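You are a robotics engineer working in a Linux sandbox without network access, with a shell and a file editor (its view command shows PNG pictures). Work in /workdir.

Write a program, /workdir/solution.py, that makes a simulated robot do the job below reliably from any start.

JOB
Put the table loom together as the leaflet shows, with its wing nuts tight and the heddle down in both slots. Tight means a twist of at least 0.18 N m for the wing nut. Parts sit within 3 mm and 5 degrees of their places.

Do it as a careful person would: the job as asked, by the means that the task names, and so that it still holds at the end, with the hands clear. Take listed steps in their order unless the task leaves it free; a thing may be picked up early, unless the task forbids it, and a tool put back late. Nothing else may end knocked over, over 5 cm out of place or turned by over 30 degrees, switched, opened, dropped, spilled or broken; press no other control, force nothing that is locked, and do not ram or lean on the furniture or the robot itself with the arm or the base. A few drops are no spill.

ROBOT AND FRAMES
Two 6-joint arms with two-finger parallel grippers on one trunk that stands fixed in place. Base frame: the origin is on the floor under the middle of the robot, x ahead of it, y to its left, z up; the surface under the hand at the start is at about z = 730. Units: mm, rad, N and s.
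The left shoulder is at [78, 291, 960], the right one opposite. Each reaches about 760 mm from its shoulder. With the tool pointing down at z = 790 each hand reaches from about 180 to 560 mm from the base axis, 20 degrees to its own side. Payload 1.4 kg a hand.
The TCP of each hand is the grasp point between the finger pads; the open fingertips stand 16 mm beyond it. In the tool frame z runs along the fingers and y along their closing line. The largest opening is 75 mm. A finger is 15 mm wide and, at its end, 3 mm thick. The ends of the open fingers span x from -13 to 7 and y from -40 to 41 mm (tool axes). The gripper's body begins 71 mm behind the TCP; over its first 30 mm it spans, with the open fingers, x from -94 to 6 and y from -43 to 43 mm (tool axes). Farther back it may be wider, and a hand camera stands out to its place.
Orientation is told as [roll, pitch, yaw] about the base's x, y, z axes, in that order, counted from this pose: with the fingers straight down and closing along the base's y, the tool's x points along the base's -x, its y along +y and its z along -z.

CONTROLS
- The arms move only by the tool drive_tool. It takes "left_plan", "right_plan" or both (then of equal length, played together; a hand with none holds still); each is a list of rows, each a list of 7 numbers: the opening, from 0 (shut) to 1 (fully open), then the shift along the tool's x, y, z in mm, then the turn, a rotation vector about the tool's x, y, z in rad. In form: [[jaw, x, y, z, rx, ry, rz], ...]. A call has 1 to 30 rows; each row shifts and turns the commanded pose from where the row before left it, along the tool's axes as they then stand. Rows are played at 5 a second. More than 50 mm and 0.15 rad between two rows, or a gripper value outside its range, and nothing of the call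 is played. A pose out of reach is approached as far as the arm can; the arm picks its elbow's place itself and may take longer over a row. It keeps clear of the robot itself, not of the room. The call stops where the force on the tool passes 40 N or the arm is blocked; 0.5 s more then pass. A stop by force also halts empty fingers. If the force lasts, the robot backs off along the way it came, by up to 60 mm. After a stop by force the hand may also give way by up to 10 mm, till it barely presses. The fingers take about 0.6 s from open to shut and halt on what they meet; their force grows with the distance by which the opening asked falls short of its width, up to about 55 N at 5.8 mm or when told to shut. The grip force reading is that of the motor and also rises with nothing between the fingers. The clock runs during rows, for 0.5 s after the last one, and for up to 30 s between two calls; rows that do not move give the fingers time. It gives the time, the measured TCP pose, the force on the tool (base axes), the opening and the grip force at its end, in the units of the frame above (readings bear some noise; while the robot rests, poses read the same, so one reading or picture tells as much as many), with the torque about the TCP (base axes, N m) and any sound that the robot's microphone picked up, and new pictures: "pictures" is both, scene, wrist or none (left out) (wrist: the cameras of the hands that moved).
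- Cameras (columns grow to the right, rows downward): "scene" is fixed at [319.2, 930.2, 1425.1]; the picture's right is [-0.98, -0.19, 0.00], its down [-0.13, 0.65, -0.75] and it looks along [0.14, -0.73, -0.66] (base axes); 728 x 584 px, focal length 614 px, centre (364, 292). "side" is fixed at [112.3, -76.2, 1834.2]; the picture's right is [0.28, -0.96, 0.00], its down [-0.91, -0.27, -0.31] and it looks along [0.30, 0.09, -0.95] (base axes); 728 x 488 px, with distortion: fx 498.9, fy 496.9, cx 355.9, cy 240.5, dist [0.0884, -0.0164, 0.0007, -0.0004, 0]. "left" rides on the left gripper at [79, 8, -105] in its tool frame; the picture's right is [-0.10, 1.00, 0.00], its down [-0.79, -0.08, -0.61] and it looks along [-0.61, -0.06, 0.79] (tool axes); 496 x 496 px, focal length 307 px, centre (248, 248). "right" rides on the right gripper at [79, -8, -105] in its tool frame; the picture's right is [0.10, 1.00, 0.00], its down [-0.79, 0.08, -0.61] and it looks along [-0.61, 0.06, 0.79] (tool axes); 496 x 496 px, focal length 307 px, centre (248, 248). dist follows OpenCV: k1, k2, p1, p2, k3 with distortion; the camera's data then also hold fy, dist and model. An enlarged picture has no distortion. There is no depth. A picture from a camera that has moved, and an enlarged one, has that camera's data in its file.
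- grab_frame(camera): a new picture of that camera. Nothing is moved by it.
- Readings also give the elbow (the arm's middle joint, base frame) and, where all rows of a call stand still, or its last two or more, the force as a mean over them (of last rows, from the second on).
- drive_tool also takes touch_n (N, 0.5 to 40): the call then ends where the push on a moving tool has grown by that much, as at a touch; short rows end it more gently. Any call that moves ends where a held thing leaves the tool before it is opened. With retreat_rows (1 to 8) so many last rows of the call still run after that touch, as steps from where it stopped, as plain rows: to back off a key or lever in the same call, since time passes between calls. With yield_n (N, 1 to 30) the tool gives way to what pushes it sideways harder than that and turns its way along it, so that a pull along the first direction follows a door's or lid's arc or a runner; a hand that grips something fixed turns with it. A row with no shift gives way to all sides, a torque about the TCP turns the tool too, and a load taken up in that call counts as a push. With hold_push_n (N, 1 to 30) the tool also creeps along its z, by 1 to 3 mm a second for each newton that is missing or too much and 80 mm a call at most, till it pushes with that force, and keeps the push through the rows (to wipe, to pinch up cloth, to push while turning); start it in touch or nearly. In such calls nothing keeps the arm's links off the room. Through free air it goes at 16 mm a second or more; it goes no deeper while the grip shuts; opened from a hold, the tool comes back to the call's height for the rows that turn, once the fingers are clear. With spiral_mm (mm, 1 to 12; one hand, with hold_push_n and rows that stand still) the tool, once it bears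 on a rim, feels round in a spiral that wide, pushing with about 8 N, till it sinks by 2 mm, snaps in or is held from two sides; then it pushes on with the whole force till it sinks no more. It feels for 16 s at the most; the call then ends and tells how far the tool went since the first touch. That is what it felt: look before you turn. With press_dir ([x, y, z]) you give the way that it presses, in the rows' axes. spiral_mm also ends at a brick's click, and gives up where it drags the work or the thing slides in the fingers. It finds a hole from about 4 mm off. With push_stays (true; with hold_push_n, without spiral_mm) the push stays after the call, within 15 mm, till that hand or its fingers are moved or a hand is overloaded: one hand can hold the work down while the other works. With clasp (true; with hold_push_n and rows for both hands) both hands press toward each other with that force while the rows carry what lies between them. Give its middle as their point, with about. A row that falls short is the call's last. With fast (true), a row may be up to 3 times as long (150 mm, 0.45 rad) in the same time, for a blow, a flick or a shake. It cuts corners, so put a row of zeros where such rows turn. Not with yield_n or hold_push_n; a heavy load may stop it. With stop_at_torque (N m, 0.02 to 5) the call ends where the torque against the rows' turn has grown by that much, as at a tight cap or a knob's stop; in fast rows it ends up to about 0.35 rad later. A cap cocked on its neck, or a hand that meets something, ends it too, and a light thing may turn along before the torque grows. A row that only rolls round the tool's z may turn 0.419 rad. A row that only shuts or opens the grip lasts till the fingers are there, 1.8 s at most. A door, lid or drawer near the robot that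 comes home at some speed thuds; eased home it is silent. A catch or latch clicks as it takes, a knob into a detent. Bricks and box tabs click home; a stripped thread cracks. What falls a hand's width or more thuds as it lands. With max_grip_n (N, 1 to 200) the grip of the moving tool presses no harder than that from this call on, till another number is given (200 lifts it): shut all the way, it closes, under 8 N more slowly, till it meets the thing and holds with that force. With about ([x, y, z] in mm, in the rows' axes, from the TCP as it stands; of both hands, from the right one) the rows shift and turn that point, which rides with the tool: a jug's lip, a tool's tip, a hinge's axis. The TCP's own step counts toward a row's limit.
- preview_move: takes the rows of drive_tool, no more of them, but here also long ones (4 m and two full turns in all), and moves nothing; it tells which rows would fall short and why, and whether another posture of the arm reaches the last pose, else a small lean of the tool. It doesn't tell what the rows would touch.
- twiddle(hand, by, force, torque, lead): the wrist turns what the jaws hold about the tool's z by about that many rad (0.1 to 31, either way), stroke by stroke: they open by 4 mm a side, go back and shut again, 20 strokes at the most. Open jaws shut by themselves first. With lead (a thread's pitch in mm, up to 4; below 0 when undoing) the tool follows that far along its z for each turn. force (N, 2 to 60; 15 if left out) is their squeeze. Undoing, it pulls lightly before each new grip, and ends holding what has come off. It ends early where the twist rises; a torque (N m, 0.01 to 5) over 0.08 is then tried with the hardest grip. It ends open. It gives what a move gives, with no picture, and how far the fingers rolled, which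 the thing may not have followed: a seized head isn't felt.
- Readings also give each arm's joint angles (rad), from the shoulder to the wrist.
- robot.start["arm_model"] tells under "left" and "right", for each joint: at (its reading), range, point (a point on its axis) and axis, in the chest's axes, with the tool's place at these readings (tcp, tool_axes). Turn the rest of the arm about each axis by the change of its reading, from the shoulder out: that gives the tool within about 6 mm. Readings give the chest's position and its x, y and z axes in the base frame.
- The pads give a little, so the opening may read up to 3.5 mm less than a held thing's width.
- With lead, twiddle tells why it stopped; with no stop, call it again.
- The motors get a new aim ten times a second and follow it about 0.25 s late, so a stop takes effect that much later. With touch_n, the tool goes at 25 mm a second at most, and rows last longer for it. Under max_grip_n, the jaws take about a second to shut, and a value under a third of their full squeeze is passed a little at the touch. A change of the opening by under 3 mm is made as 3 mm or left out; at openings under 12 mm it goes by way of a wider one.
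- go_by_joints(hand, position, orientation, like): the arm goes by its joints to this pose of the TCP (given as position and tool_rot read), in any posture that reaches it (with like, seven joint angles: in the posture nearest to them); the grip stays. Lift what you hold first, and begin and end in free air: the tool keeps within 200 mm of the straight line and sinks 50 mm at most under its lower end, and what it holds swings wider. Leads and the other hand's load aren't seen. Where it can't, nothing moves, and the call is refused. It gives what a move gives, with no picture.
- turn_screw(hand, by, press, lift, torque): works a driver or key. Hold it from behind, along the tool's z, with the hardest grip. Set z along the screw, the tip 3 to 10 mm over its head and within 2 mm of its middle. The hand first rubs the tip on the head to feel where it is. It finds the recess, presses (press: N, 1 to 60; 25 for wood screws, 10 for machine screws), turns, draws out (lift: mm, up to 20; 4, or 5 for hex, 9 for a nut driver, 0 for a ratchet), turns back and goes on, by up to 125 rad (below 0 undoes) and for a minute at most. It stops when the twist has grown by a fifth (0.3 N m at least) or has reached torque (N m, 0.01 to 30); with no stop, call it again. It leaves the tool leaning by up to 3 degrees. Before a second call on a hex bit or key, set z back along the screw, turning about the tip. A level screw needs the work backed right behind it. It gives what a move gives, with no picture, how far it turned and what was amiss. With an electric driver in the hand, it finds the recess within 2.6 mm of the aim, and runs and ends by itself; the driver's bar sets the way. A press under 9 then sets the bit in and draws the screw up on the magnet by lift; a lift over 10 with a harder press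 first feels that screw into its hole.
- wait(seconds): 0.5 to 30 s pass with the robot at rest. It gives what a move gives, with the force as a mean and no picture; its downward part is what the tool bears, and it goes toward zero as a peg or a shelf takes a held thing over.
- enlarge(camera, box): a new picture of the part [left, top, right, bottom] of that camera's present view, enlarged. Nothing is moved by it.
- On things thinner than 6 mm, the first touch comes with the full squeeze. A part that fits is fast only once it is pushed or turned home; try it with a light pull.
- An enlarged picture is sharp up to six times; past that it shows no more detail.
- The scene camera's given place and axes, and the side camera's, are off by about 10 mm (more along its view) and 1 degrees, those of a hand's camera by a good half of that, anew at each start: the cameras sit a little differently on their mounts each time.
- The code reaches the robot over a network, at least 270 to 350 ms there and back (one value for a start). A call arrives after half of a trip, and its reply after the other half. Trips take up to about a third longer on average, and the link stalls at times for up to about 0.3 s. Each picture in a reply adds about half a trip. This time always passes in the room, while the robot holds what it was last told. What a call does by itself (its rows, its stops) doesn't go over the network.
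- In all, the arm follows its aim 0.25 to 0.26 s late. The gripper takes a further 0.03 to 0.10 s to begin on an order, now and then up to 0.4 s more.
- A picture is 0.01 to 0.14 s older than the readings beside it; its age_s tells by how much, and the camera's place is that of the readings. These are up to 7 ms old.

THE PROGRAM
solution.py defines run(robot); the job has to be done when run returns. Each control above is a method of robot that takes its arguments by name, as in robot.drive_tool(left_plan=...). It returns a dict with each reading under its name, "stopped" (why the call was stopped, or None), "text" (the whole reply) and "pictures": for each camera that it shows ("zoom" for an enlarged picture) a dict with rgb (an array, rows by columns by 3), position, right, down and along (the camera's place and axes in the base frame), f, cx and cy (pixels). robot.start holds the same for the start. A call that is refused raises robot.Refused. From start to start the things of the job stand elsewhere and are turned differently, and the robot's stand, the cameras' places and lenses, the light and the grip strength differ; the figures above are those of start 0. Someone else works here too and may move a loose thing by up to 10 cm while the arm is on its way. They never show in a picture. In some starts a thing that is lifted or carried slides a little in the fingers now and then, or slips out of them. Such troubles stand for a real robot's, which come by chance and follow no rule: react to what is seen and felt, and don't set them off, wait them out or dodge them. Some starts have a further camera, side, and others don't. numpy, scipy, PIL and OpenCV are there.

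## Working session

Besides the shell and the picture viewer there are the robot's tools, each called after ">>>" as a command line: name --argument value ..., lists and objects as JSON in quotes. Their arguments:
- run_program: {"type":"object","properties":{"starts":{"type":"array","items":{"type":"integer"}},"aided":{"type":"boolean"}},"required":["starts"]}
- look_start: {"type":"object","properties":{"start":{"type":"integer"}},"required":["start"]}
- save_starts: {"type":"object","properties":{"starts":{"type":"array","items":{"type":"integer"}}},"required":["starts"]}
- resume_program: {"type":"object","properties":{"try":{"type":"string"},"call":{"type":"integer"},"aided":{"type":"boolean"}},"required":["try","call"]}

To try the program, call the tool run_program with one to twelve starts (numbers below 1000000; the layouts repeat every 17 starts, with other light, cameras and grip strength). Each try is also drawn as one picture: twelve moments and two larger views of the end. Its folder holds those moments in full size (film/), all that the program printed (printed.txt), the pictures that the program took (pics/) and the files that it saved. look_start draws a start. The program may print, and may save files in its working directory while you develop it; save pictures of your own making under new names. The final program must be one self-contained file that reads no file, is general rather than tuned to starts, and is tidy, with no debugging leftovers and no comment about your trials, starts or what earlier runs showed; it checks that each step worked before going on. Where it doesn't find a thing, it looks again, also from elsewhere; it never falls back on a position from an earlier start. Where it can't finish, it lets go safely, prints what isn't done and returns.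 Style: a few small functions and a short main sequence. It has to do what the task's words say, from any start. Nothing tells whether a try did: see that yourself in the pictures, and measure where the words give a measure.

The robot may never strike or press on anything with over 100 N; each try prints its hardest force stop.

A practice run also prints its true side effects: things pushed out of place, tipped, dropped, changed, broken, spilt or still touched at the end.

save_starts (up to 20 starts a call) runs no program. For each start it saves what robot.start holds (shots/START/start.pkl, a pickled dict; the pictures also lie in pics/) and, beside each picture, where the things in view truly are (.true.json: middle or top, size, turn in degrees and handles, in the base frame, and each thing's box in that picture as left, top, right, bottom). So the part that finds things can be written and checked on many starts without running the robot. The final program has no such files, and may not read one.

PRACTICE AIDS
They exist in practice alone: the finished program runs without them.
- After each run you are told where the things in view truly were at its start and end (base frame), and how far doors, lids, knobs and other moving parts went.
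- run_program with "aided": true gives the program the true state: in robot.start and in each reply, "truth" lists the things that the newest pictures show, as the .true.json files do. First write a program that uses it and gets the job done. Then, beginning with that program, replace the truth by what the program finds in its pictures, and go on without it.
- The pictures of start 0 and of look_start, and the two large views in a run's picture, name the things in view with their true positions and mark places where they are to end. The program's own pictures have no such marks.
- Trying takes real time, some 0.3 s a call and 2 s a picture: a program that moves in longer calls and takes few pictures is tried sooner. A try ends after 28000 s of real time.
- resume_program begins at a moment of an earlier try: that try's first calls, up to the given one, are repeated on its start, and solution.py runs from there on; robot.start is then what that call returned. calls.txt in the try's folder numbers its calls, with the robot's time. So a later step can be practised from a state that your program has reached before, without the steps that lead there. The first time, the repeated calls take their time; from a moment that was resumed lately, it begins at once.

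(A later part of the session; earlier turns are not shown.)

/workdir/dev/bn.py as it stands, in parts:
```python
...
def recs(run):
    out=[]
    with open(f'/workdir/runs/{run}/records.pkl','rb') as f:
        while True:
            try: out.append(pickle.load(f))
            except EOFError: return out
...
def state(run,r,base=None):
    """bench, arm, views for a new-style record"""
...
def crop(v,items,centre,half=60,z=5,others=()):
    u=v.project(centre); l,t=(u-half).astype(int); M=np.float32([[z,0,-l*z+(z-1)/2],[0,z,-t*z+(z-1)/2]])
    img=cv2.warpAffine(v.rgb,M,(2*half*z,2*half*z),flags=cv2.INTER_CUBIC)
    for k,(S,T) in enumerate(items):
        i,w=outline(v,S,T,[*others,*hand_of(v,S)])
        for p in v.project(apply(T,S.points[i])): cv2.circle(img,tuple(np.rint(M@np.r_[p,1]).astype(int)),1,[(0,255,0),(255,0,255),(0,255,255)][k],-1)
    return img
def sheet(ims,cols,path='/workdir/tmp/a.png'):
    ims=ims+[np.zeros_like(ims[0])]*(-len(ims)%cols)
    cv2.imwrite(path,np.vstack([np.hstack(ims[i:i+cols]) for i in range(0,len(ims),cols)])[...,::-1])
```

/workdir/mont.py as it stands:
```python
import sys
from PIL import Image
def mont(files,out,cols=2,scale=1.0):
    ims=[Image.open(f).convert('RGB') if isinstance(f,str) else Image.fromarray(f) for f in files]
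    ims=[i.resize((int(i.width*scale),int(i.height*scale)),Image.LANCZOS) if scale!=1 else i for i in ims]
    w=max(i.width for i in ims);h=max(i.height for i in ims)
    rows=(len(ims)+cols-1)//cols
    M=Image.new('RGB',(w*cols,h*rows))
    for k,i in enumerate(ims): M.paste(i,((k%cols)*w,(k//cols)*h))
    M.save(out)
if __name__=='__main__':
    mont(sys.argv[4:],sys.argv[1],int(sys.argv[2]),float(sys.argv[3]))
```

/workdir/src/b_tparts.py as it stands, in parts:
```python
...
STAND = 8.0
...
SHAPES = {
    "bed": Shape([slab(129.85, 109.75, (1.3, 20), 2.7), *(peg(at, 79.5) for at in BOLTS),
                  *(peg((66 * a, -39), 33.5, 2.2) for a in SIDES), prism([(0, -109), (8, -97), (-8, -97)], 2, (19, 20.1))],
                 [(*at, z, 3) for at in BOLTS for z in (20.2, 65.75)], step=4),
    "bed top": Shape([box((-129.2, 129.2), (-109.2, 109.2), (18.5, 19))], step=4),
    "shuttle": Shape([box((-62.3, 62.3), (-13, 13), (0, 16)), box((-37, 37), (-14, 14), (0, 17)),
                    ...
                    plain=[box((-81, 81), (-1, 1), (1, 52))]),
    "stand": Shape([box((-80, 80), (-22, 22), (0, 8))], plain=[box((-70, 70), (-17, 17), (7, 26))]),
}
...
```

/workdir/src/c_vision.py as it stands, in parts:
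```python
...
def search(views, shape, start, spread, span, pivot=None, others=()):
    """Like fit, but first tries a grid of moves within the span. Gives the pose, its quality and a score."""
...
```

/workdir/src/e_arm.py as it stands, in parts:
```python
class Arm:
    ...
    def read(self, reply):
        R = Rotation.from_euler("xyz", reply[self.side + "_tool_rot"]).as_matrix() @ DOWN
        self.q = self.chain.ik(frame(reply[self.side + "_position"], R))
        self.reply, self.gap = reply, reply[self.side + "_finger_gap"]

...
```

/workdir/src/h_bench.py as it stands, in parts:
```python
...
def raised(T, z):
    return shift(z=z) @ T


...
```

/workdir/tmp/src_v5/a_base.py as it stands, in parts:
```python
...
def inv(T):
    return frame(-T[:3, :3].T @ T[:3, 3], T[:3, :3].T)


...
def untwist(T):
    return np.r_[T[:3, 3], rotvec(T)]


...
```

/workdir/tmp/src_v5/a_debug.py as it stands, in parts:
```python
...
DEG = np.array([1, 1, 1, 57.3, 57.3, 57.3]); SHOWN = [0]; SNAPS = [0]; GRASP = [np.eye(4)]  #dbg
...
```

```bash
cd /workdir; cat dev/p2.py; cat dev/bn.py; cat dev/sh.py; cat dev/sub.py; cat dev/rec.py; ls dev
```

```text
exec(open('/workdir/dev/h9.py').read()); exec(open('/workdir/dev/save.py').read())
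import faulthandler; faulthandler.dump_traceback_later(int(os.environ.get("TL",400)),exit=True)
import layouts
os.chdir('/workdir/tmp')
def save(*a): pass
def desc(p):
    X=p.source@p.grasp.pose; return f"{p.arm.side[0].upper()}{np.arccos(-X[2,2]):.2f}".replace('0.00','').replace('0.','.')+(f'l{np.arcsin(abs(X[2,1])):.2f}' if p.grasp.settled is not p.grasp else '')
def pick(bench,plan):
    plan.part.moves+=1; bench.carried=plan,None
    if plan.part.moves>5: raise Trouble('loop')
def fit_in(bench,plan):
    OUT.append(plan.part.kind[:2]+desc(plan)); bench.fix(plan.part,inv(bench.bed.pose)@plan.target)
def put_down(bench,T):
    p=bench.carried[0]; OUT.append(f"[{p.part.kind[:2]}{desc(p)}>{T[0,3]:.0f},{T[1,3]:.0f}]"); p.part.pose=T
def tighten(bench,nut):
    s=best_fork(bench.arms,apply(bench.bed.pose,(*nut.seat[:2,3],68))).slack; OUT.append(f"~{s:.2f}"); nut.tight=True
def rake(bench,part):
    arm=min(bench.arms,key=lambda a:distance(a,part.pose)); d=distance(arm,part.pose); OUT.append(f"[RAKE {part.kind} {part.pose[:2,3].round()} {d:.0f}]")
    part.moves+=1
    if part.moves>2: raise Trouble('rake')
    part.pose=frame((arm.chain.foot-part.pose[:3,3])*(1,1,0)/d*60)@part.pose
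def tow(bench,at,way):
    OUT.append(f"[TOW {way[0]:.0f},{way[1]:.0f}]")
    for _ in range(10):
        r=(bench.bed.pose[:3,:2]@at)[:2]; p=np.array([-r[1],r[0]]); F=np.linalg.solve(np.eye(2)+np.outer(p,p)/140**2,way[:2]/10)
        bench.set_bed(shift(*F)@bench.bed.pose@shift(yaw=p@F/140**2))
    OUT.append(f"{bench.bed.pose[:2,3].round()} {57.3*yaw_of(bench.bed.pose):.0f}")
for n in map(int,sys.argv[1:]):
    t0=time.time(); OUT=[]
    if os.path.exists(f'b{n}.pkl'): b=restore(type("R",(),{"n":0}),f'b{n}.pkl')
    else:
        b=restore(type("R",(),{"n":0}),'b1.pkl'); P=true_parts({'truth':list(layouts.things(n).values())})
        for a in b.arms: a.errors[:]=0
        b.parts=[Part(k,T) for k,T in P if k!='bed']; b.parts.append(Part('nut',shift(330,-480,730))); b.bed.pose=[T for k,T in P if k=='bed'][0]
        b.bare=np.float32((GRID[...,0]>b.bed.pose[0,3]-190)&(GRID[...,1]<520))
    if n==0: b.parts.append(Part('nut',shift(755,-104,730,2.37)))
    try: assemble(b)
    except Trouble as t: OUT.append('TROUBLE '+str(t))
    print(n,' '.join(OUT),round(time.time()-t0),'s',flush=True)
exec(open('/workdir/dev/bm.py').read())
def recs(run):
    out=[]
    with open(f'/workdir/runs/{run}/records.pkl','rb') as f:
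        while True:
            try: out.append(pickle.load(f))
            except EOFError: return out
_C={}
def state(run,r,base=None):
    """bench, arm, views for a new-style record"""
    if run not in _C: _C[run]=first_bench(base or run),hand_pics(run)[1 if base else 0:]
    b,pics=_C[run]; arm=b.arms[r['side']=='right']; b.parts=[]; b.bed.pose=r['bed'].copy()
    for k,pose,seat in r['parts']:
        p=Part(k,pose); p.seat=seat; b.parts.append(p)
    key=(run,len(b.seated()))
    if _C.get('key')!=key:
        b.loom=b.bed.shape
        for p in b.seated()[:1]: b.fix(p,p.seat)
        _C['key']=key
    return b,arm,[view_of(arm,pics[n-1],gap) for n,gap in r['views']]
def crop(v,items,centre,half=60,z=5,others=()):
    u=v.project(centre); l,t=(u-half).astype(int); M=np.float32([[z,0,-l*z+(z-1)/2],[0,z,-t*z+(z-1)/2]])
    img=cv2.warpAffine(v.rgb,M,(2*half*z,2*half*z),flags=cv2.INTER_CUBIC)
    for k,(S,T) in enumerate(items):
        i,w=outline(v,S,T,[*others,*hand_of(v,S)])
        for p in v.project(apply(T,S.points[i])): cv2.circle(img,tuple(np.rint(M@np.r_[p,1]).astype(int)),1,[(0,255,0),(255,0,255),(0,255,255)][k],-1)
    return img
def sheet(ims,cols,path='/workdir/tmp/a.png'):
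    ims=ims+[np.zeros_like(ims[0])]*(-len(ims)%cols)
    cv2.imwrite(path,np.vstack([np.hstack(ims[i:i+cols]) for i in range(0,len(ims),cols)])[...,::-1])
# sh.py run pattern [k] : list show numbers before matching stroke lines
import sys,re
L=open(f'/workdir/runs/{sys.argv[1]}/notes.txt').read().split('\n'); last=None
for i,l in enumerate(L):
    if l.startswith('  show'): last=int(l.split()[1])
    elif re.search(sys.argv[2],l): print(i+1,f'[s{last}]',l[:int(sys.argv[3]) if len(sys.argv)>3 else 190])
def sub(path,*pairs):
    s=open(path).read()
    for a,b in zip(pairs[::2],pairs[1::2]):
        assert s.count(a)==1,(path,a,s.count(a))
        s=s.replace(a,b)
    open(path,'w').write(s)
import pickle,sys
f=open(f'/workdir/runs/{sys.argv[1]}/records.pkl','rb'); lo,hi=(int(sys.argv[3]),int(sys.argv[4])) if len(sys.argv)>4 else (0,1e9)
while True:
    try: r=pickle.load(f)
    except EOFError: break
    if r['tag']!='locate' and lo<=r['call']<=hi: print(r['tag'],r['call'],'s',r['shown'],r['force'],[(t['name'].split()[-1],[int(v) for v in t['centre']],t['yaw'],t.get('tilt')) for t in r['truth'] if sys.argv[2] in t['name'] or 'bed' in t['name']])
b1.py
b10.py
b11.py
b12.py
b2.py
b3.py
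b4.py
b5.py
b6.py
b7.py
b8.py
b9.py
bm.py
bn.py
c1.py
c2.py
g1.py
g2.py
g3.py
g4.py
g5.py
g6.py
g7.py
geo.py
h1.py
h10.py
h11.py
h12.py
h2.py
h3.py
h4.py
h5.py
h6.py
h7.py
h8.py
h9.py
hd1.py
hd2.py
hd3.py
hd4.py
hd5.py
k1.py
k2.py
k3.py
k4.py
k5.py
k6.py
k7.py
kin0.py
layouts.py
lib.py
lint.py
m1.py
m10.py
m2.py
m3.py
m4.py
m5.py
m6.py
m7.py
m8.py
m9.py
mk.sh
mv1.py
p1.py
p2.py
pics.py
q1.py
r1.py
r2.py
r3.py
r4.py
rec.py
s1.py
s2.py
save.py
sh.py
srch.py
sub.py
t1.py
t2.py
t3.py
t4.py
vis0.py
z1.py
z2.py
```

```bash
cd /workdir; grep -n -E "HALT|TROUBLE|PLAN" runs/039_start1701/notes.txt | cut -c1-420 | sed -n 22,40p; grep -n -A22 "^#39[5-7] " runs/039_start1701/replies.txt | grep -E "^[0-9]+[:-](#|right_(pos|tool|joint|elbow)|stopped|right hand)" | cut -c1-400; ls runs/039_start1701 | grep bench
```

```text
249:HALT None ["right hand out of reach, approached as far as the arm can: row 29 (row 29: the arm would meet the robot's body; short by 3.0 mm and 0.017 rad)"]
253:HALT None ["right hand out of reach, approached as far as the arm can: row 17 (row 17: the arm would meet the robot's body; short by 4.0 mm and 0.017 rad)"]
257:HALT None ["right hand out of reach, approached as far as the arm can: row 1 (row 1: the arm would meet the robot's body; short by 6.0 mm and 0.017 rad)"]
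258:TROUBLE the arm was stopped on its way call 405 bed[339, 69, 770] -16/0; riser[443, -228, 737] -60/0; riser[390, -161, 737] -95/0; riser[298, -141, 737] -138/0; riser[306, -360, 737] -72/0; rail[332, 377, 746] 84/0; rail[366, 479, 746] 66/0; beam[347, 267, 741] 1/0; beam[385, 316, 741] 3/0; block[313, -254, 751] -61/0; block[572, -3, 751] -26/0; heddle[557, 154, 772] -79/0; shuttle[328, 31, 759] -16/0; nut[516, -
262:HALT None ["right hand out of reach, approached as far as the arm can: row 22 (row 22: the arm would meet the robot's body; short by 3.0 mm and 0.017 rad)"]
264:HALT None ["right hand out of reach, approached as far as the arm can: row 1 (row 1: the arm would meet the robot's body; short by 5.0 mm and 0.035 rad)"]
266:HALT None ["right hand out of reach, approached as far as the arm can: row 1 (row 1: the arm would meet the robot's body; short by 4.0 mm and 0.035 rad)"]
267:TROUBLE the arm was stopped on its way call 410 bed[339, 69, 770] -16/0; riser[443, -228, 737] -60/0; riser[390, -161, 737] -95/0; riser[298, -141, 737] -138/0; riser[306, -360, 737] -72/0; rail[332, 377, 746] 84/0; rail[366, 479, 746] 66/0; beam[347, 267, 741] 1/0; beam[385, 316, 741] 3/0; block[313, -254, 751] -61/0; block[572, -3, 751] -26/0; heddle[557, 154, 772] -79/0; shuttle[328, 31, 759] -16/0; nut[516, -
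269:HALT None ["right hand out of reach, approached as far as the arm can: row 1 (row 1: the arm would meet the robot's body; short by 6.0 mm and 0.035 rad)"]
271:HALT None ["right hand out of reach, approached as far as the arm can: row 1 (row 1: the arm would meet the robot's body; short by 5.0 mm and 0.035 rad)"]
273:HALT None ["right hand out of reach, approached as far as the arm can: row 1 (row 1: the arm would meet the robot's body; short by 5.0 mm and 0.035 rad)"]
274:TROUBLE the arm was stopped on its way call 413 bed[339, 69, 770] -16/0; riser[443, -228, 737] -60/0; riser[390, -161, 737] -95/0; riser[298, -141, 737] -138/0; riser[306, -360, 737] -72/0; rail[332, 377, 746] 84/0; rail[366, 479, 746] 66/0; beam[347, 267, 741] 1/0; beam[385, 316, 741] 3/0; block[313, -254, 751] -61/0; block[572, -3, 751] -26/0; heddle[557, 154, 772] -79/0; shuttle[328, 31, 759] -16/0; nut[516, -
276:HALT None ["right hand out of reach, approached as far as the arm can: row 1 (row 1: the arm would meet the robot's body; short by 5.0 mm and 0.035 rad)"]
278:HALT None ["right hand out of reach, approached as far as the arm can: row 1 (row 1: the arm would meet the robot's body; short by 5.0 mm and 0.035 rad)"]
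280:HALT None ["right hand out of reach, approached as far as the arm can: row 1 (row 1: the arm would meet the robot's body; short by 5.0 mm and 0.035 rad)"]
281:TROUBLE the arm was stopped on its way call 416 bed[339, 69, 770] -16/0; riser[443, -228, 737] -60/0; riser[390, -161, 737] -95/0; riser[298, -141, 737] -138/0; riser[306, -360, 737] -72/0; rail[332, 377, 746] 84/0; rail[366, 479, 746] 66/0; beam[347, 267, 741] 1/0; beam[385, 316, 741] 3/0; block[313, -254, 751] -61/0; block[572, -3, 751] -26/0; heddle[557, 154, 772] -79/0; shuttle[328, 31, 759] -16/0; nut[516, -
283:HALT None ["right hand out of reach, approached as far as the arm can: row 1 (row 1: the arm would meet the robot's body; short by 5.0 mm and 0.035 rad)"]
285:HALT None ["right hand out of reach, approached as far as the arm can: row 1 (row 1: the arm would meet the robot's body; short by 5.0 mm and 0.035 rad)"]
287:HALT None ["right hand out of reach, approached as far as the arm can: row 1 (row 1: the arm would meet the robot's body; short by 6.0 mm and 0.035 rad)"]
5057:#395 drive_tool [('left_plan', 5)]
5068-right_position: [194.1, -413.9, 1001.6]
5069-right_tool_rot: [0.024, 0.073, -0.621]
5075-right_joint angles: [-0.702, -0.129, 0.0, 1.876, 1.47, 1.552, -0.08]
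5076-right_elbow: [49.1, -291.0, 1222.1]
5080:#396 drive_tool [('right_plan', 30)]
5090-right_position: [129.1, -253.5, 1004.9]
5091-right_tool_rot: [0.133, -0.216, -0.052]
5096-right_joint angles: [0.309, -0.799, 0.0, 2.19, 1.503, 1.524, 0.354]
5097-right_elbow: [-101.0, -352.0, 1143.9]
5098-right hand out of reach, approached as far as the arm can: row 22 (row 22: the arm would meet the robot's body; short by 8.0 mm and 0.035 rad)
5104:#397 drive_tool [('right_plan', 30)]
5114-right_position: [11.2, -418.1, 1013.3]
5115-right_tool_rot: [-0.307, -0.174, -0.073]
5120-right_joint angles: [-1.974, -0.81, 0.0, 2.183, 1.525, 1.312, -1.843]
5121-right_elbow: [127.0, -142.1, 1141.9]
5126-#398 drive_tool [('right_plan', 30)]
bench113.pkl
bench132.pkl
bench151.pkl
bench170.pkl
bench189.pkl
bench208.pkl
bench227.pkl
bench263.pkl
bench282.pkl
bench301.pkl
bench320.pkl
bench339.pkl
bench358.pkl
bench377.pkl
bench52.pkl
bench74.pkl
```

```bash
cd /workdir; grep -h -E "HALT" runs/03[3-9]_*/notes.txt | grep -v 1701 | sed -E 's/[0-9]+\.?[0-9]*/N/g' | cut -c1-220 | sort | uniq -c | sort -rn | head -30; cat dev/h9.py | head -30; cat dev/bm.py
```

```text
     53 HALT None ["right hand out of reach, approached as far as the arm can: row N (row N: the arm would meet the robot's body; short by N mm and N rad)"]
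     11 HALT stopped in row N (left hand): the force on the tool changed by as much as was asked; the commanded pose now lies on the row's line, as far along as the tool got []
     10 HALT stopped in row N (right hand): the held thing left the tool; the commanded pose is now the measured one []
      8 HALT stopped in row N (right hand): the force on the tool changed by as much as was asked; the commanded pose now lies on the row's line, as far along as the tool got []
      8 HALT stopped in row N (left hand): the held thing left the tool; the commanded pose is now the measured one []
      6 HALT stopped in row N (right hand): the force on the tool passed its limit at N N (the readings are from after the stop); the commanded pose is now the measured one []
      6 HALT None ['right hand out of reach, approached as far as the arm can: row N (row N: joint N at its end (N is at the shoulder); short by N mm and N rad)']
      2 HALT None ["right hand out of reach, approached as far as the arm can: row N (row N: the arm can't take that pose from this posture; short by N mm and N rad)"]
      2 HALT None ["left hand out of reach, approached as far as the arm can: row N (row N: the arm would meet the robot's body; short by N mm and N rad)"]
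      1 HALT stopped in row N (right hand): the torque grew by the amount asked; the commanded pose is now the measured one []
      1 HALT stopped in row N (right hand): the force on the tool passed its limit at N N (the readings are from after the stop) (hand on the robot's body); the commanded pose is now the measured one []
      1 HALT stopped in row N (right hand): the arm was blocked; the commanded pose is now the measured one []
      1 HALT stopped in row N (right hand): the arm was blocked (arm near the robot's body); the commanded pose is now the measured one ["right hand out of reach, approached as far as the arm can: row N (row N: the arm would mee
      1 HALT None ['right hand out of reach, approached as far as the arm can: row N (row N: joint N, N at its end (N is at the shoulder); short by N mm and N rad)']
exec(open('/workdir/dev/lib.py').read())
KN={'loom bed':'bed','rigid heddle':'heddle','warp beam':'beam','side rail':'rail','wing nut':'nut','frame riser':'riser','heddle block':'block','wound shuttle':'shuttle'}
def true_parts(st):
    out=[]
    for t in things(st):
        k=KN[t['name']]; out.append((k,shift(*t['centre'][:2],738 if k=='heddle' else 730,np.radians(t['yaw']+(90 if k in('rail','block') else 0)))))
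    return out
def loaded(f,C):
    D,arms,views=load(f); c=C[f]
    for s,a in arms.items(): a.errors=c['errors'][s]; a.white=c['white'][s]
    for v in views: v.update()
    P=true_parts(D['start']); G=c['bed']@inv([T for k,T in P if k=='bed'][0])
    return D,arms,views,[(k,G@T) for k,T in P]
exec(open('/workdir/dev/lib.py').read()); exec(open('/workdir/dev/save.py').read())
import json
from PIL import Image
def note(*a): pass
def picture(path):
    d=json.load(open(path[:-4]+'.json')); d['rgb']=np.array(Image.open(path).convert('RGB')); return d
def view_of(arm,path,gap=75):
    p=picture(path); arm.q=arm.chain.ik(camera_pose(p)@inv(arm.lens)); arm.gap=gap; return View(arm,p)
def hand_pics(run):
    return [f for f in sorted(glob.glob(f'/workdir/runs/{run}/pics/*.png'),key=lambda f:int(os.path.basename(f).split('_')[0])) if os.path.basename(f).split('_')[1][:-4] in('left','right','zoom') and not os.path.basename(f).startswith('000')]
def records(run):
    out=[]
    with open(f'/workdir/runs/{run}/measures.pkl','rb') as f:
        while True:
            try: out.append(pickle.load(f))
            except EOFError: return out
def first_bench(run):
    return restore(None,min(glob.glob(f'/workdir/runs/{run}/bench*.pkl'),key=lambda f:int(os.path.basename(f)[5:-4])))
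_B={}
def setup(run,r):
    if run not in _B: _B[run]=first_bench(run),hand_pics(run)
    b,pics=_B[run]; arm=b.arms[r['side']=='right']; b.parts=[]; b.bed.pose=r['before'][1].copy()
    key=(run,len(r['seated']))
    for k,s in r['seated']:
        p=Part(k,b.bed.pose@s); p.seat=s; b.parts.append(p)
    if _B.get('key')!=key:
        b.loom=b.bed.shape
        for p in b.parts[:1]: b.fix(p,p.seat)
        _B['key']=key
    return b,arm,[view_of(arm,pics[n-1],gap) for n,gap in r['views']]
def terr(r,T,bed):
    k=r['kind']; c=apply(T,(0,0,MID[k]))
    tb=[t for t in r['truth'] if t['name']=='loom bed']; tp=sorted([t for t in r['truth'] if t['name'].endswith(k) and norm(np.array(t['centre'])-c)<30],key=lambda t:norm(np.array(t['centre'])-c))
    if not tb or not tp: return None
    B=shift(*tb[0]['centre'][:2],730,yaw_of(bed)+wrap(np.radians(tb[0]['yaw'])-yaw_of(bed),PI))
    return apply(inv(bed),c)-apply(inv(B),tp[0]['centre'])
def true_bed(R,j):
    """true bed pose with the yaw refined from risers seated on it at any moment at which it lay the same"""
    tb=[t for t in R[j]['truth'] if t['name']=='loom bed']
    if not tb: return None
    tb=tb[0]; y=np.radians(tb['yaw']); y+=round((yaw_of(R[j]['bed'])-y)/PI)*PI; B=shift(*tb['centre'][:2],730,y); P={}
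    for r in R:
        o=[t for t in r['truth'] if t['name']=='loom bed']
        if o and o[0]['centre']==tb['centre'] and o[0]['yaw']==tb['yaw']:
            for t in r['truth']:
                if t['name'].endswith(('riser','nut')) and t['centre'][2]>750:
                    p=apply(inv(B),t['centre'])[:2]
                    for at in BOLTS:
                        if norm(p-at)<3 and (t['centre'][2]==757 or t['centre'][2]==807): P[(at,tuple(t['centre']))]=p
    A=[np.diag([1/.3,1/.3,1/.005])]; b=[np.zeros(3)]
    for (at,_),p in P.items():
        s=0.42*np.sqrt(sum(k[0]==at for k in P)); A.append(np.array([[1,0,-at[1]],[0,1,at[0]]])/s); b.append((p-at)/s)
    d=np.linalg.lstsq(np.vstack(A),np.concatenate(b),rcond=None)[0]
    return B@shift(d[0],d[1],0,d[2])
def cases(runs,most=4):
    out=[]
    for run in runs:
        R=records(run); n=0
        for j,r in enumerate(R):
            n=n+1 if j and np.array_equal(r['target'],R[j-1]['target']) else 0
            if n>=most: continue
            B=true_bed(R,j)
            if B is None: continue
            b,arm,views=setup(run,r); c=apply(views[0].tool@r['held'],(0,0,MID[r['kind']]))
            tp=sorted([t for t in r['truth'] if t['name'].endswith(r['kind']) and norm(np.array(t['centre'])-c)<30],key=lambda t:norm(np.array(t['centre'])-c))
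            if not tp or (r['kind']=='nut' and len(tp)>1): continue
            t=apply(inv(B),tp[0]['centre'])
            if abs(t[2]-apply(inv(r['bed']),c)[2])>8 and r['kind']!='heddle': continue
            out.append(dict(run=run,j=j,n=n,r=r,true=t,tilt=tp[0]['tilt'],tyaw=np.radians(tp[0]['yaw']+90*(r['kind'] in('rail','block')))-yaw_of(B)))
    return out
def err(c,T,bed): return apply(inv(bed)@T,(0,0,MID[c['r']['kind']]))-c['true']
def name(c): return f"{c['run'].replace('034_start','')}:{c['j']}{c['r']['kind'][:3]}"
def summary(tag,C,E,lim=2.5):
    E=np.array(E); d=norm(E[:,:2]); ok=d<lim
    print(f"{tag}: n={len(d)} med {np.median(d):.2f} rms(ok) {np.sqrt((d[ok]**2).mean()):.2f} >1.7: {(d>1.7).sum()} >{lim}: {(~ok).sum()} z {E[:,2].mean():.2f}+-{E[:,2].std():.2f} |",' '.join(f'{name(c)}={x:.1f}' for c,x in zip(C,d) if x>=lim),flush=True)
def fresh(run):
    s=int(run.split('start')[1]); path=f'/workdir/runs/{run}/start.pkl'
    st=pickle.load(open(path if os.path.exists(path) else f'/workdir/shots/{s}/start.pkl','rb')); b=Bench(Fake(st)); V=[]
    for f in hand_pics(run)[:22]:
        V.append(view_of(b.arms['right' in os.path.basename(f)],f))
    return b,V
def true0(run):
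    s=int(run.split('start')[1])%17; T0={}
    for f in glob.glob(f'/workdir/shots/{s}/pics/*.true.json'):
        d=json.load(open(f)); d=d['things'] if isinstance(d,dict) else d
        for t in d: T0[(t['name'],tuple(t['centre']))]=t
    return list(T0.values())
```

```bash
cd /workdir; python dev/sh.py 038_start16 "inspect|at grasp|stroke|gripped|misfit" 200 | head -40; ls runs/038_start16 | head -50; cat dev/b12.py
```

```text
2 [sNone] inspect heddle [3.88 2.57 0.  ] 0.1 0.74 0
4 [s1] inspect heddle [-0.6  -0.85 -0.01] -0.15 0.51 0
6 [s2] at grasp [-0.87 -2.8  -3.2 ] [ 3.28 -2.34 -3.22] F [6.5, -3.3, 0.0]
7 [s2] inspect heddle [-0.56 -2.8  -0.01] -0.26 0.5 0
9 [s3] at grasp [-0.36 -2.85 -1.85] [ 3.31 -1.97 -1.88] F [6.9, -3.1, 0.5]
10 [s3] gripped 7.0 7.6
35 [s8] stroke heddle 0 [ 1.1  -2.44 -8.73 -2.3  -0.22  0.17] [-9.1  -8.37] F [0.9, 0.0, 1.0] err [ 1.  -1.1 -1.8  2. ]
40 [s9] stroke heddle 1 [ 1.88 -1.48 -9.38 -1.29 -0.36 -0.12] [-10.01  -8.75] F [1.5, 1.0, 1.7] err [ 0.7 -1.7 -1.4  1. ]
45 [s10] stroke heddle 2 [-1.84  4.53  4.31  2.26  0.38  0.44] [4.95 3.67] F [3.0, -0.8, 9.9] err [ 1.4  0.2 -1.7  2. ]
50 [s11] stroke heddle 3 [-1.55 -3.14  3.52 -2.47  0.85 -0.56] [4.96 2.08] F [2.4, -1.1, 10.1] err [ 1.  -1.7 -1.5  2. ]
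55 [s12] stroke heddle 4 [  3.5   -0.39 -10.1    0.07   0.1    0.16] [ -9.93 -10.28] F [0.0, 0.3, 1.1] err [ 1.6 -1.4 -2.1  1. ]
60 [s13] stroke heddle 5 [-1.63  3.52  4.13  1.35  0.36 -0.41] [4.76 3.5 ] F [4.4, -1.2, 11.8] err [ 1.6 -0.3 -1.9  1. ]
65 [s14] stroke heddle 6 [-0.64 -3.34  3.67 -2.61  0.7   0.12] [4.88 2.46] F [2.7, -0.4, 9.7] err [ 1.8 -1.8 -1.4  2. ]
70 [s15] stroke heddle 7 [  2.34  -0.82 -10.2   -0.55  -0.08   0.27] [-10.34 -10.06] F [0.2, 0.7, 0.9] err [ 1.3 -1.5 -2.2  1. ]
75 [s16] stroke heddle 8 [-1.58  3.79  4.32  1.51  0.23  0.76] [4.7  3.94] F [2.6, -1.1, 10.6] err [ 1.6 -0.1 -1.7  1. ]
80 [s17] stroke heddle 9 [-1.55 -1.8   3.55 -2.39  0.68 -0.41] [4.72 2.39] F [2.7, -1.0, 9.7] err [ 0.9 -1.4 -1.5  2. ]
85 [s18] stroke heddle 10 [  1.93  -0.39 -11.03   0.22   0.11  -0.32] [-10.85 -11.22] F [0.5, 0.1, 0.6] err [ 1.  -1.5 -2.   1. ]
88 [s18] misfit heddle 0.78 [-0.09 -0.11  0.    0.12 -0.   -0.18] ['heddle[341, 70, 794] -1/0']
bench842.pkl
calls.txt
film
film.png
notes.txt
pics
printed.txt
records.pkl
replies.txt
show_001.jpg
show_002.jpg
show_003.jpg
show_004.jpg
show_005.jpg
show_006.jpg
show_007.jpg
show_008.jpg
show_009.jpg
show_010.jpg
show_011.jpg
show_012.jpg
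show_013.jpg
show_014.jpg
show_015.jpg
show_016.jpg
show_017.jpg
show_018.jpg
show_019.jpg
solution.py
exec(open('/workdir/dev/bm.py').read())
C=pickle.load(open('tmp/cases.pkl','rb')); C=[c for c in C if c['n']<2]
SP=(4,4,3,.012,.012,.012)
L={}
def loom(b,kinds):
    key=(id(b),len(b.parts),kinds)
    if key not in L:
        if len(L)>6: L.clear()
        L[key]=joined([(b.bed.shape,np.eye(4)),*((p.shape,p.seat) for p in b.seated(*kinds))])
    return L[key]
F=('riser','rail','beam','block','shuttle')
def held_new(views,r):
    S=SHAPES[r['kind']]; tool=views[0].tool; T=tool@r['before'][0]; spread=(3, 0.7, 2, 0.015, 0.04, 0.2 if r['kind'] == "nut" else 0.015)
    piv=tool@inv(PINCH)
    if S.radius>60: piv=frame(piv[:3,3],T[:3,:3])
    return search(views,S,T,spread,(12 if S.radius>60 else 4,1,4,0,0.06,0),piv)[0]
E={'rec':[],'new':[]}; D=[]
for c in C:
    r=c['r']; b,arm,views=setup(c['run'],r)
    T=held_new(views,r)
    others=[*((p.shape,p.pose,1.5) for p in b.seated('nut','heddle')),(SHAPES[r['kind']],T,2.0)]
    bed=search(views,loom(b,F),b.bed.pose,SP,(12,12,0,0,0,.024),frame(views[0].tool[:3,3]),others)[0]
    E['new'].append(err(c,T,bed)); E['rec'].append(err(c,views[0].tool@r['held'],bed))
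    x=(inv(bed)@views[0].tool)[:2,0]; x=-x/norm(x); D.append(np.array([[x[0],x[1],0],[-x[1],x[0],0],[0,0,1]]))
print(os.environ.get('PATCH'))
for k in E:
    summary(k,C,E[k]); E_=np.einsum('nij,nj->ni',np.array(D),np.array(E[k]))
    for kind in SEATS:
        m=np.array([c['r']['kind']==kind for c in C])
        if m.any(): md=np.median(E_[m],0); print('   ',kind,m.sum(),'median',md,'sd',np.median(np.abs(E_[m]-md),0)*1.48)
```

```bash
cd /workdir; python mont.py tmp/a.png 3 1 runs/038_start16/show_001.jpg runs/038_start16/show_002.jpg runs/038_start16/show_003.jpg
```

```text
(no output)
```

View /workdir/tmp/a.png

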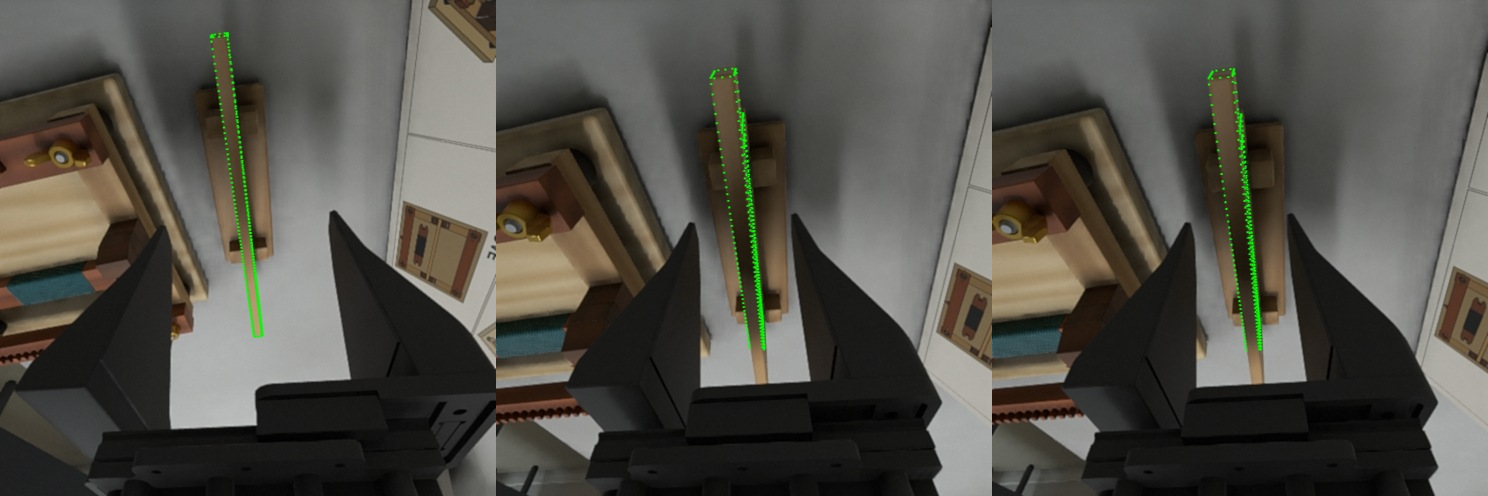

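```bash
cd /workdir; cat > dev/hs1.py <<'EOF'
exec(open('/workdir/dev/bn.py').read())
ims=[]
for run in ('035_start16','036_start16','037_start16','038_start16'):
    try: R=recs(run)
    except Exception as e: print(run,e); continue
    for r in R:
        if r['tag']=='inspect' and r['kind']=='heddle':
            b,arm,views=state(run,r,'034_start16'); S=SHAPES['stand']; T=r['result']
            X,q,_=search(views,S,raised(T,-STAND),(5,2,4,.001,.001,.02),(9,2,0,0,0,0),None,[(SHAPES['heddle'],T,1.0)])
            Y,q2,_=search(views,SHAPES['heddle'],T,(5,5,4,.001,.001,.02),(9,2,0,0,0,0))
            print(run,r['call'],untwist(inv(raised(T,-STAND))@X)*DEG,round(q,2),'| heddle',untwist(inv(T)@Y)*DEG,round(q2,2))
            if len(ims)<3: ims.append(crop(views[0],[(S,X)],X[:3,3],150,2,[(SHAPES['heddle'],T,1.0)]))
sheet(ims,3)
EOF
python dev/hs1.py
```

```text
035_start16 799 [-0.15 -3.1  -1.21  0.    0.   -0.1 ] 0.51 | heddle [ 0.09  0.01 -0.31  0.    0.   -0.  ] 0.74
036_start16 799 [-0.97 -3.14 -1.36  0.    0.   -0.07] 0.51 | heddle [-0.56  0.02  3.28  0.    0.   -0.  ] 0.73
036_start16 802 [-0.58 -3.2   0.19  0.    0.   -0.22] 0.47 | heddle [-1.7   0.56  9.22  0.01  0.   -0.1 ] 0.64
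036_start16 804 [-0.69 -2.68 -0.38  0.    0.   -0.12] 0.49 | heddle [-4.03 -0.61 -4.64 -0.02 -0.    0.13] 0.58
036_start16 806 [-0.53 -2.99 -0.81  0.    0.   -0.16] 0.47 | heddle [-1.06 -0.3  -1.95 -0.02 -0.    0.1 ] 0.53
037_start16 799 [-0.58 -3.33 -1.2   0.    0.   -0.06] 0.48 | heddle [-0.18 -0.01 -0.35  0.    0.    0.  ] 0.73
037_start16 802 [-3.23  2.3   0.56 -0.    0.   -0.34] 0.41 | heddle [-1.13  0.39  7.24  0.01  0.   -0.15] 0.58
037_start16 851 [ 1.19  1.62  2.61 -0.    0.    0.08] 0.44 | heddle [-0.33  0.24  4.81 -0.    0.   -0.01] 0.62
038_start16 799 [-0.73  2.28  1.21 -0.    0.    0.08] 0.45 | heddle [-0.04  0.01  0.14  0.01  0.01  0.  ] 0.75
038_start16 802 [ 0.21 -2.42 -1.02  0.    0.    0.12] 0.49 | heddle [-0.82 -0.53 -6.01 -0.02 -0.    0.23] 0.55
038_start16 804 [ 0.03 -2.31 -0.11  0.    0.    0.1 ] 0.49 | heddle [-1.86 -0.46 -5.57 -0.02 -0.    0.25] 0.56
```

View /workdir/tmp/a.png

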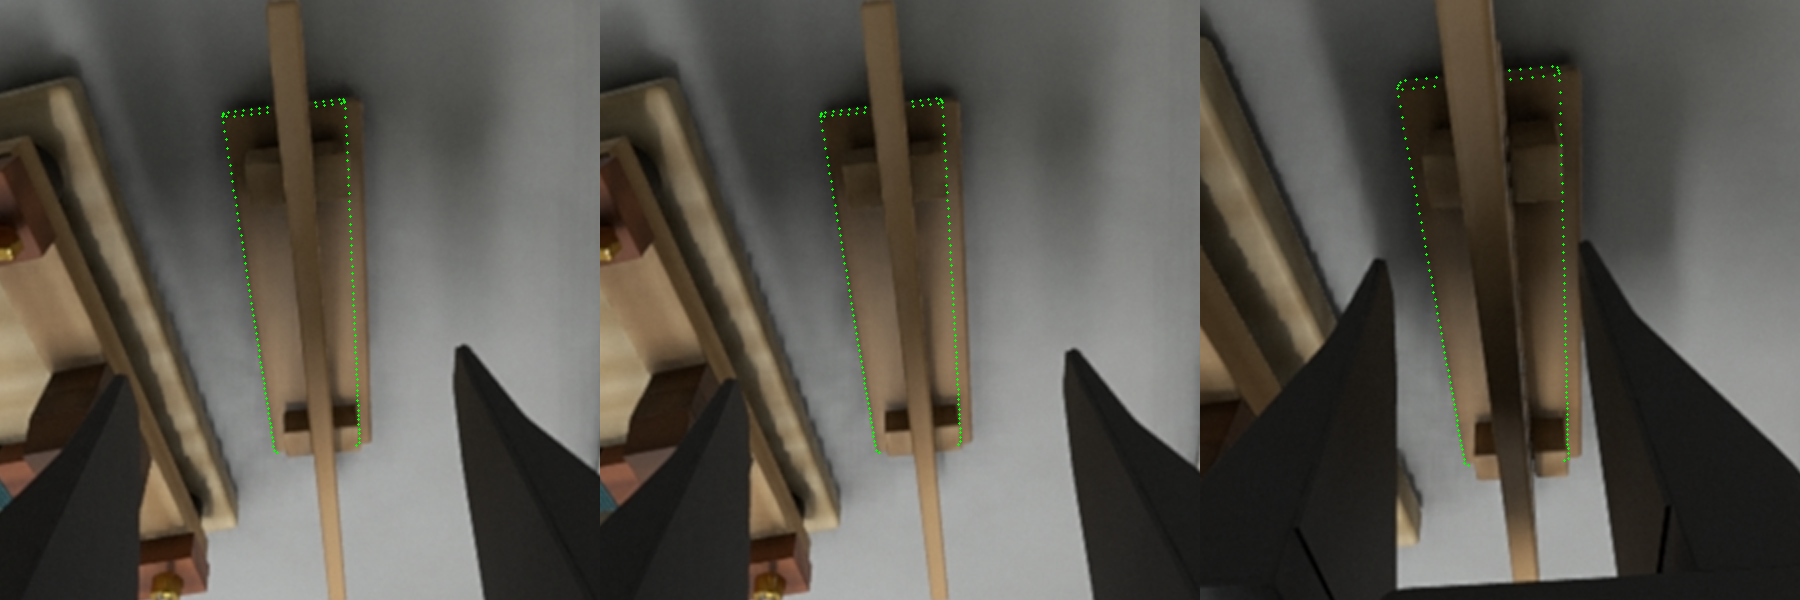

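```bash
cd /workdir; grep -h -o '"name": "[a-z ]*stand[^}]*' shots/*/pics/*.true.json | head -3; sed -i 's/box((-80, 80), (-22, 22), (0, 8))/box((-80, 80), (-25, 25), (0, 8))/' src/b_shape.py; python dev/hs1.py
```

```text
035_start16 799 [-0.15 -3.1  -1.21  0.    0.   -0.1 ] 0.51 | heddle [ 0.09  0.01 -0.31  0.    0.   -0.  ] 0.74
036_start16 799 [-0.97 -3.14 -1.36  0.    0.   -0.07] 0.51 | heddle [-0.56  0.02  3.28  0.    0.   -0.  ] 0.73
036_start16 802 [-0.58 -3.2   0.19  0.    0.   -0.22] 0.47 | heddle [-1.7   0.56  9.22  0.01  0.   -0.1 ] 0.64
036_start16 804 [-0.69 -2.68 -0.38  0.    0.   -0.12] 0.49 | heddle [-4.03 -0.61 -4.64 -0.02 -0.    0.13] 0.58
036_start16 806 [-0.53 -2.99 -0.81  0.    0.   -0.16] 0.47 | heddle [-1.06 -0.3  -1.95 -0.02 -0.    0.1 ] 0.53
037_start16 799 [-0.58 -3.33 -1.2   0.    0.   -0.06] 0.48 | heddle [-0.18 -0.01 -0.35  0.    0.    0.  ] 0.73
037_start16 802 [-3.23  2.3   0.56 -0.    0.   -0.34] 0.41 | heddle [-1.13  0.39  7.24  0.01  0.   -0.15] 0.58
037_start16 851 [ 1.19  1.62  2.61 -0.    0.    0.08] 0.44 | heddle [-0.33  0.24  4.81 -0.    0.   -0.01] 0.62
038_start16 799 [-0.73  2.28  1.21 -0.    0.    0.08] 0.45 | heddle [-0.04  0.01  0.14  0.01  0.01  0.  ] 0.75
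038_start16 802 [ 0.21 -2.42 -1.02  0.    0.    0.12] 0.49 | heddle [-0.82 -0.53 -6.01 -0.02 -0.    0.23] 0.55
038_start16 804 [ 0.03 -2.31 -0.11  0.    0.    0.1 ] 0.49 | heddle [-1.86 -0.46 -5.57 -0.02 -0.    0.25] 0.56
```

View /workdir/tmp/a.png

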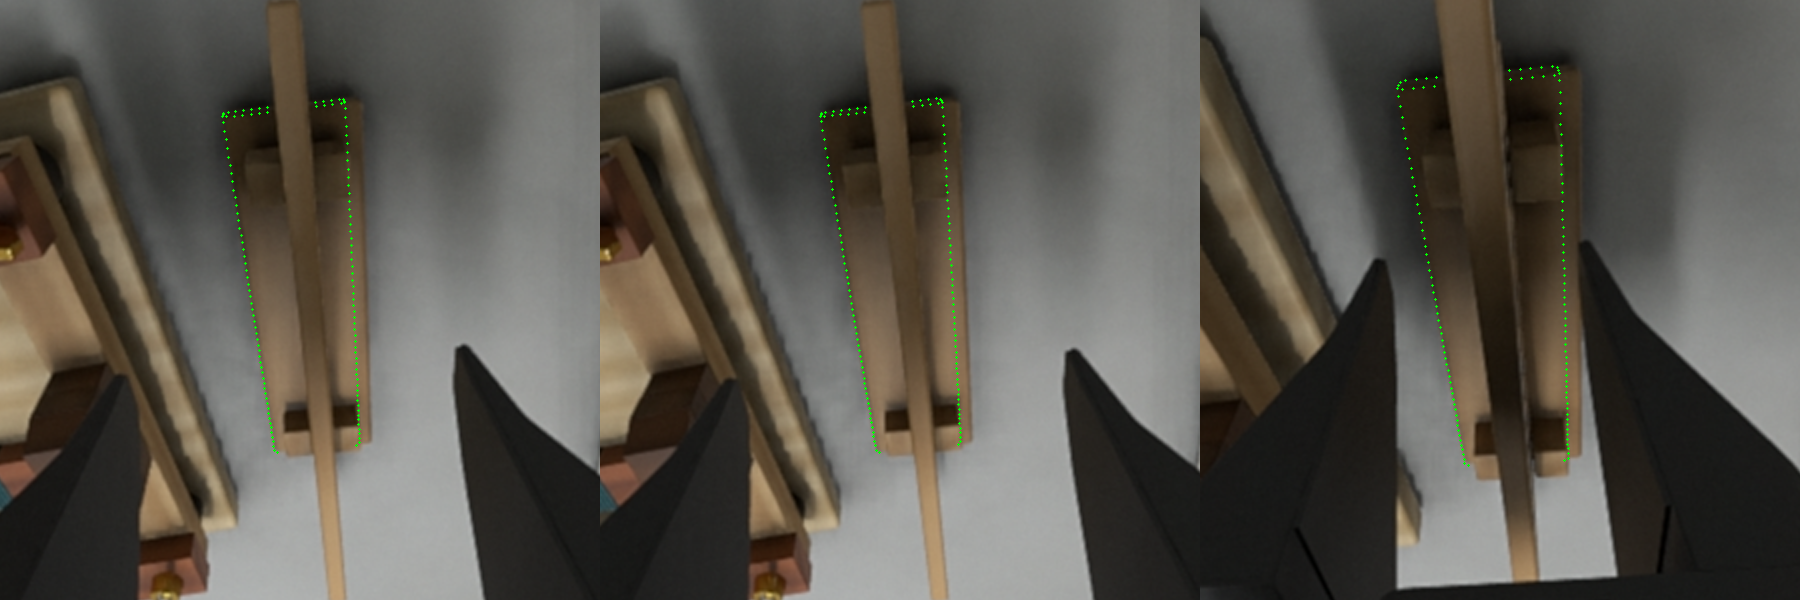

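```bash
cd /workdir; grep -n '"stand"' src/b_shape.py; head -12 dev/lib.py
```

```text
import sys,glob,pickle,time,os; import inspect as pyinspect
sys.path.insert(0,'/workdir')
def _patch(t):
    for p in filter(None,os.environ.get('PATCH','').split(';;')): t=t.replace(*p.split('=>'))
    return t
for _f in sorted(glob.glob('/workdir/src/[a-y]_*.py')): exec(_patch(open(_f).read()))
from mont import mont
from scipy.spatial import cKDTree
np.set_printoptions(precision=2,suppress=True,linewidth=200)
class Fake:
    def __init__(s,start): s.start=start
def things(st):
```

```bash
cd /workdir; sed -i 's/box((-80, 80), (-22, 22), (0, 8))/box((-80, 80), (-25, 25), (0, 8))/' src/b_tparts.py; grep -n '"stand"' src/b_tparts.py; python dev/hs1.py
```

```text
26:    "stand": Shape([box((-80, 80), (-25, 25), (0, 8))], plain=[box((-70, 70), (-17, 17), (7, 26))]),
035_start16 799 [-0.04 -0.07 -1.33 -0.    0.   -0.03] 0.79 | heddle [ 0.09  0.01 -0.31  0.    0.   -0.  ] 0.74
036_start16 799 [-0.94 -0.12 -1.29 -0.    0.   -0.08] 0.8 | heddle [-0.56  0.02  3.28  0.    0.   -0.  ] 0.73
036_start16 802 [-0.12 -0.48 -1.34 -0.    0.   -0.19] 0.75 | heddle [-1.7   0.56  9.22  0.01  0.   -0.1 ] 0.64
036_start16 804 [-0.64  0.33 -0.42 -0.    0.   -0.12] 0.78 | heddle [-4.03 -0.61 -4.64 -0.02 -0.    0.13] 0.58
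036_start16 806 [-0.48 -0.   -0.89 -0.    0.   -0.2 ] 0.76 | heddle [-1.06 -0.3  -1.95 -0.02 -0.    0.1 ] 0.53
037_start16 799 [-0.48 -0.3  -1.27 -0.    0.   -0.03] 0.78 | heddle [-0.18 -0.01 -0.35  0.    0.    0.  ] 0.73
037_start16 802 [-0.16 -0.5  -1.46 -0.    0.   -0.29] 0.76 | heddle [-1.13  0.39  7.24  0.01  0.   -0.15] 0.58
037_start16 851 [ 2.04 -1.17 -1.22 -0.    0.    0.01] 0.77 | heddle [-0.33  0.24  4.81 -0.    0.   -0.01] 0.62
038_start16 799 [-0.24 -0.55 -1.17 -0.    0.    0.05] 0.79 | heddle [-0.04  0.01  0.14  0.01  0.01  0.  ] 0.75
038_start16 802 [ 0.24  0.6  -1.05 -0.    0.    0.15] 0.79 | heddle [-0.82 -0.53 -6.01 -0.02 -0.    0.23] 0.55
038_start16 804 [ 0.08  0.66 -0.36 -0.    0.    0.12] 0.77 | heddle [-1.86 -0.46 -5.57 -0.02 -0.    0.25] 0.56
```

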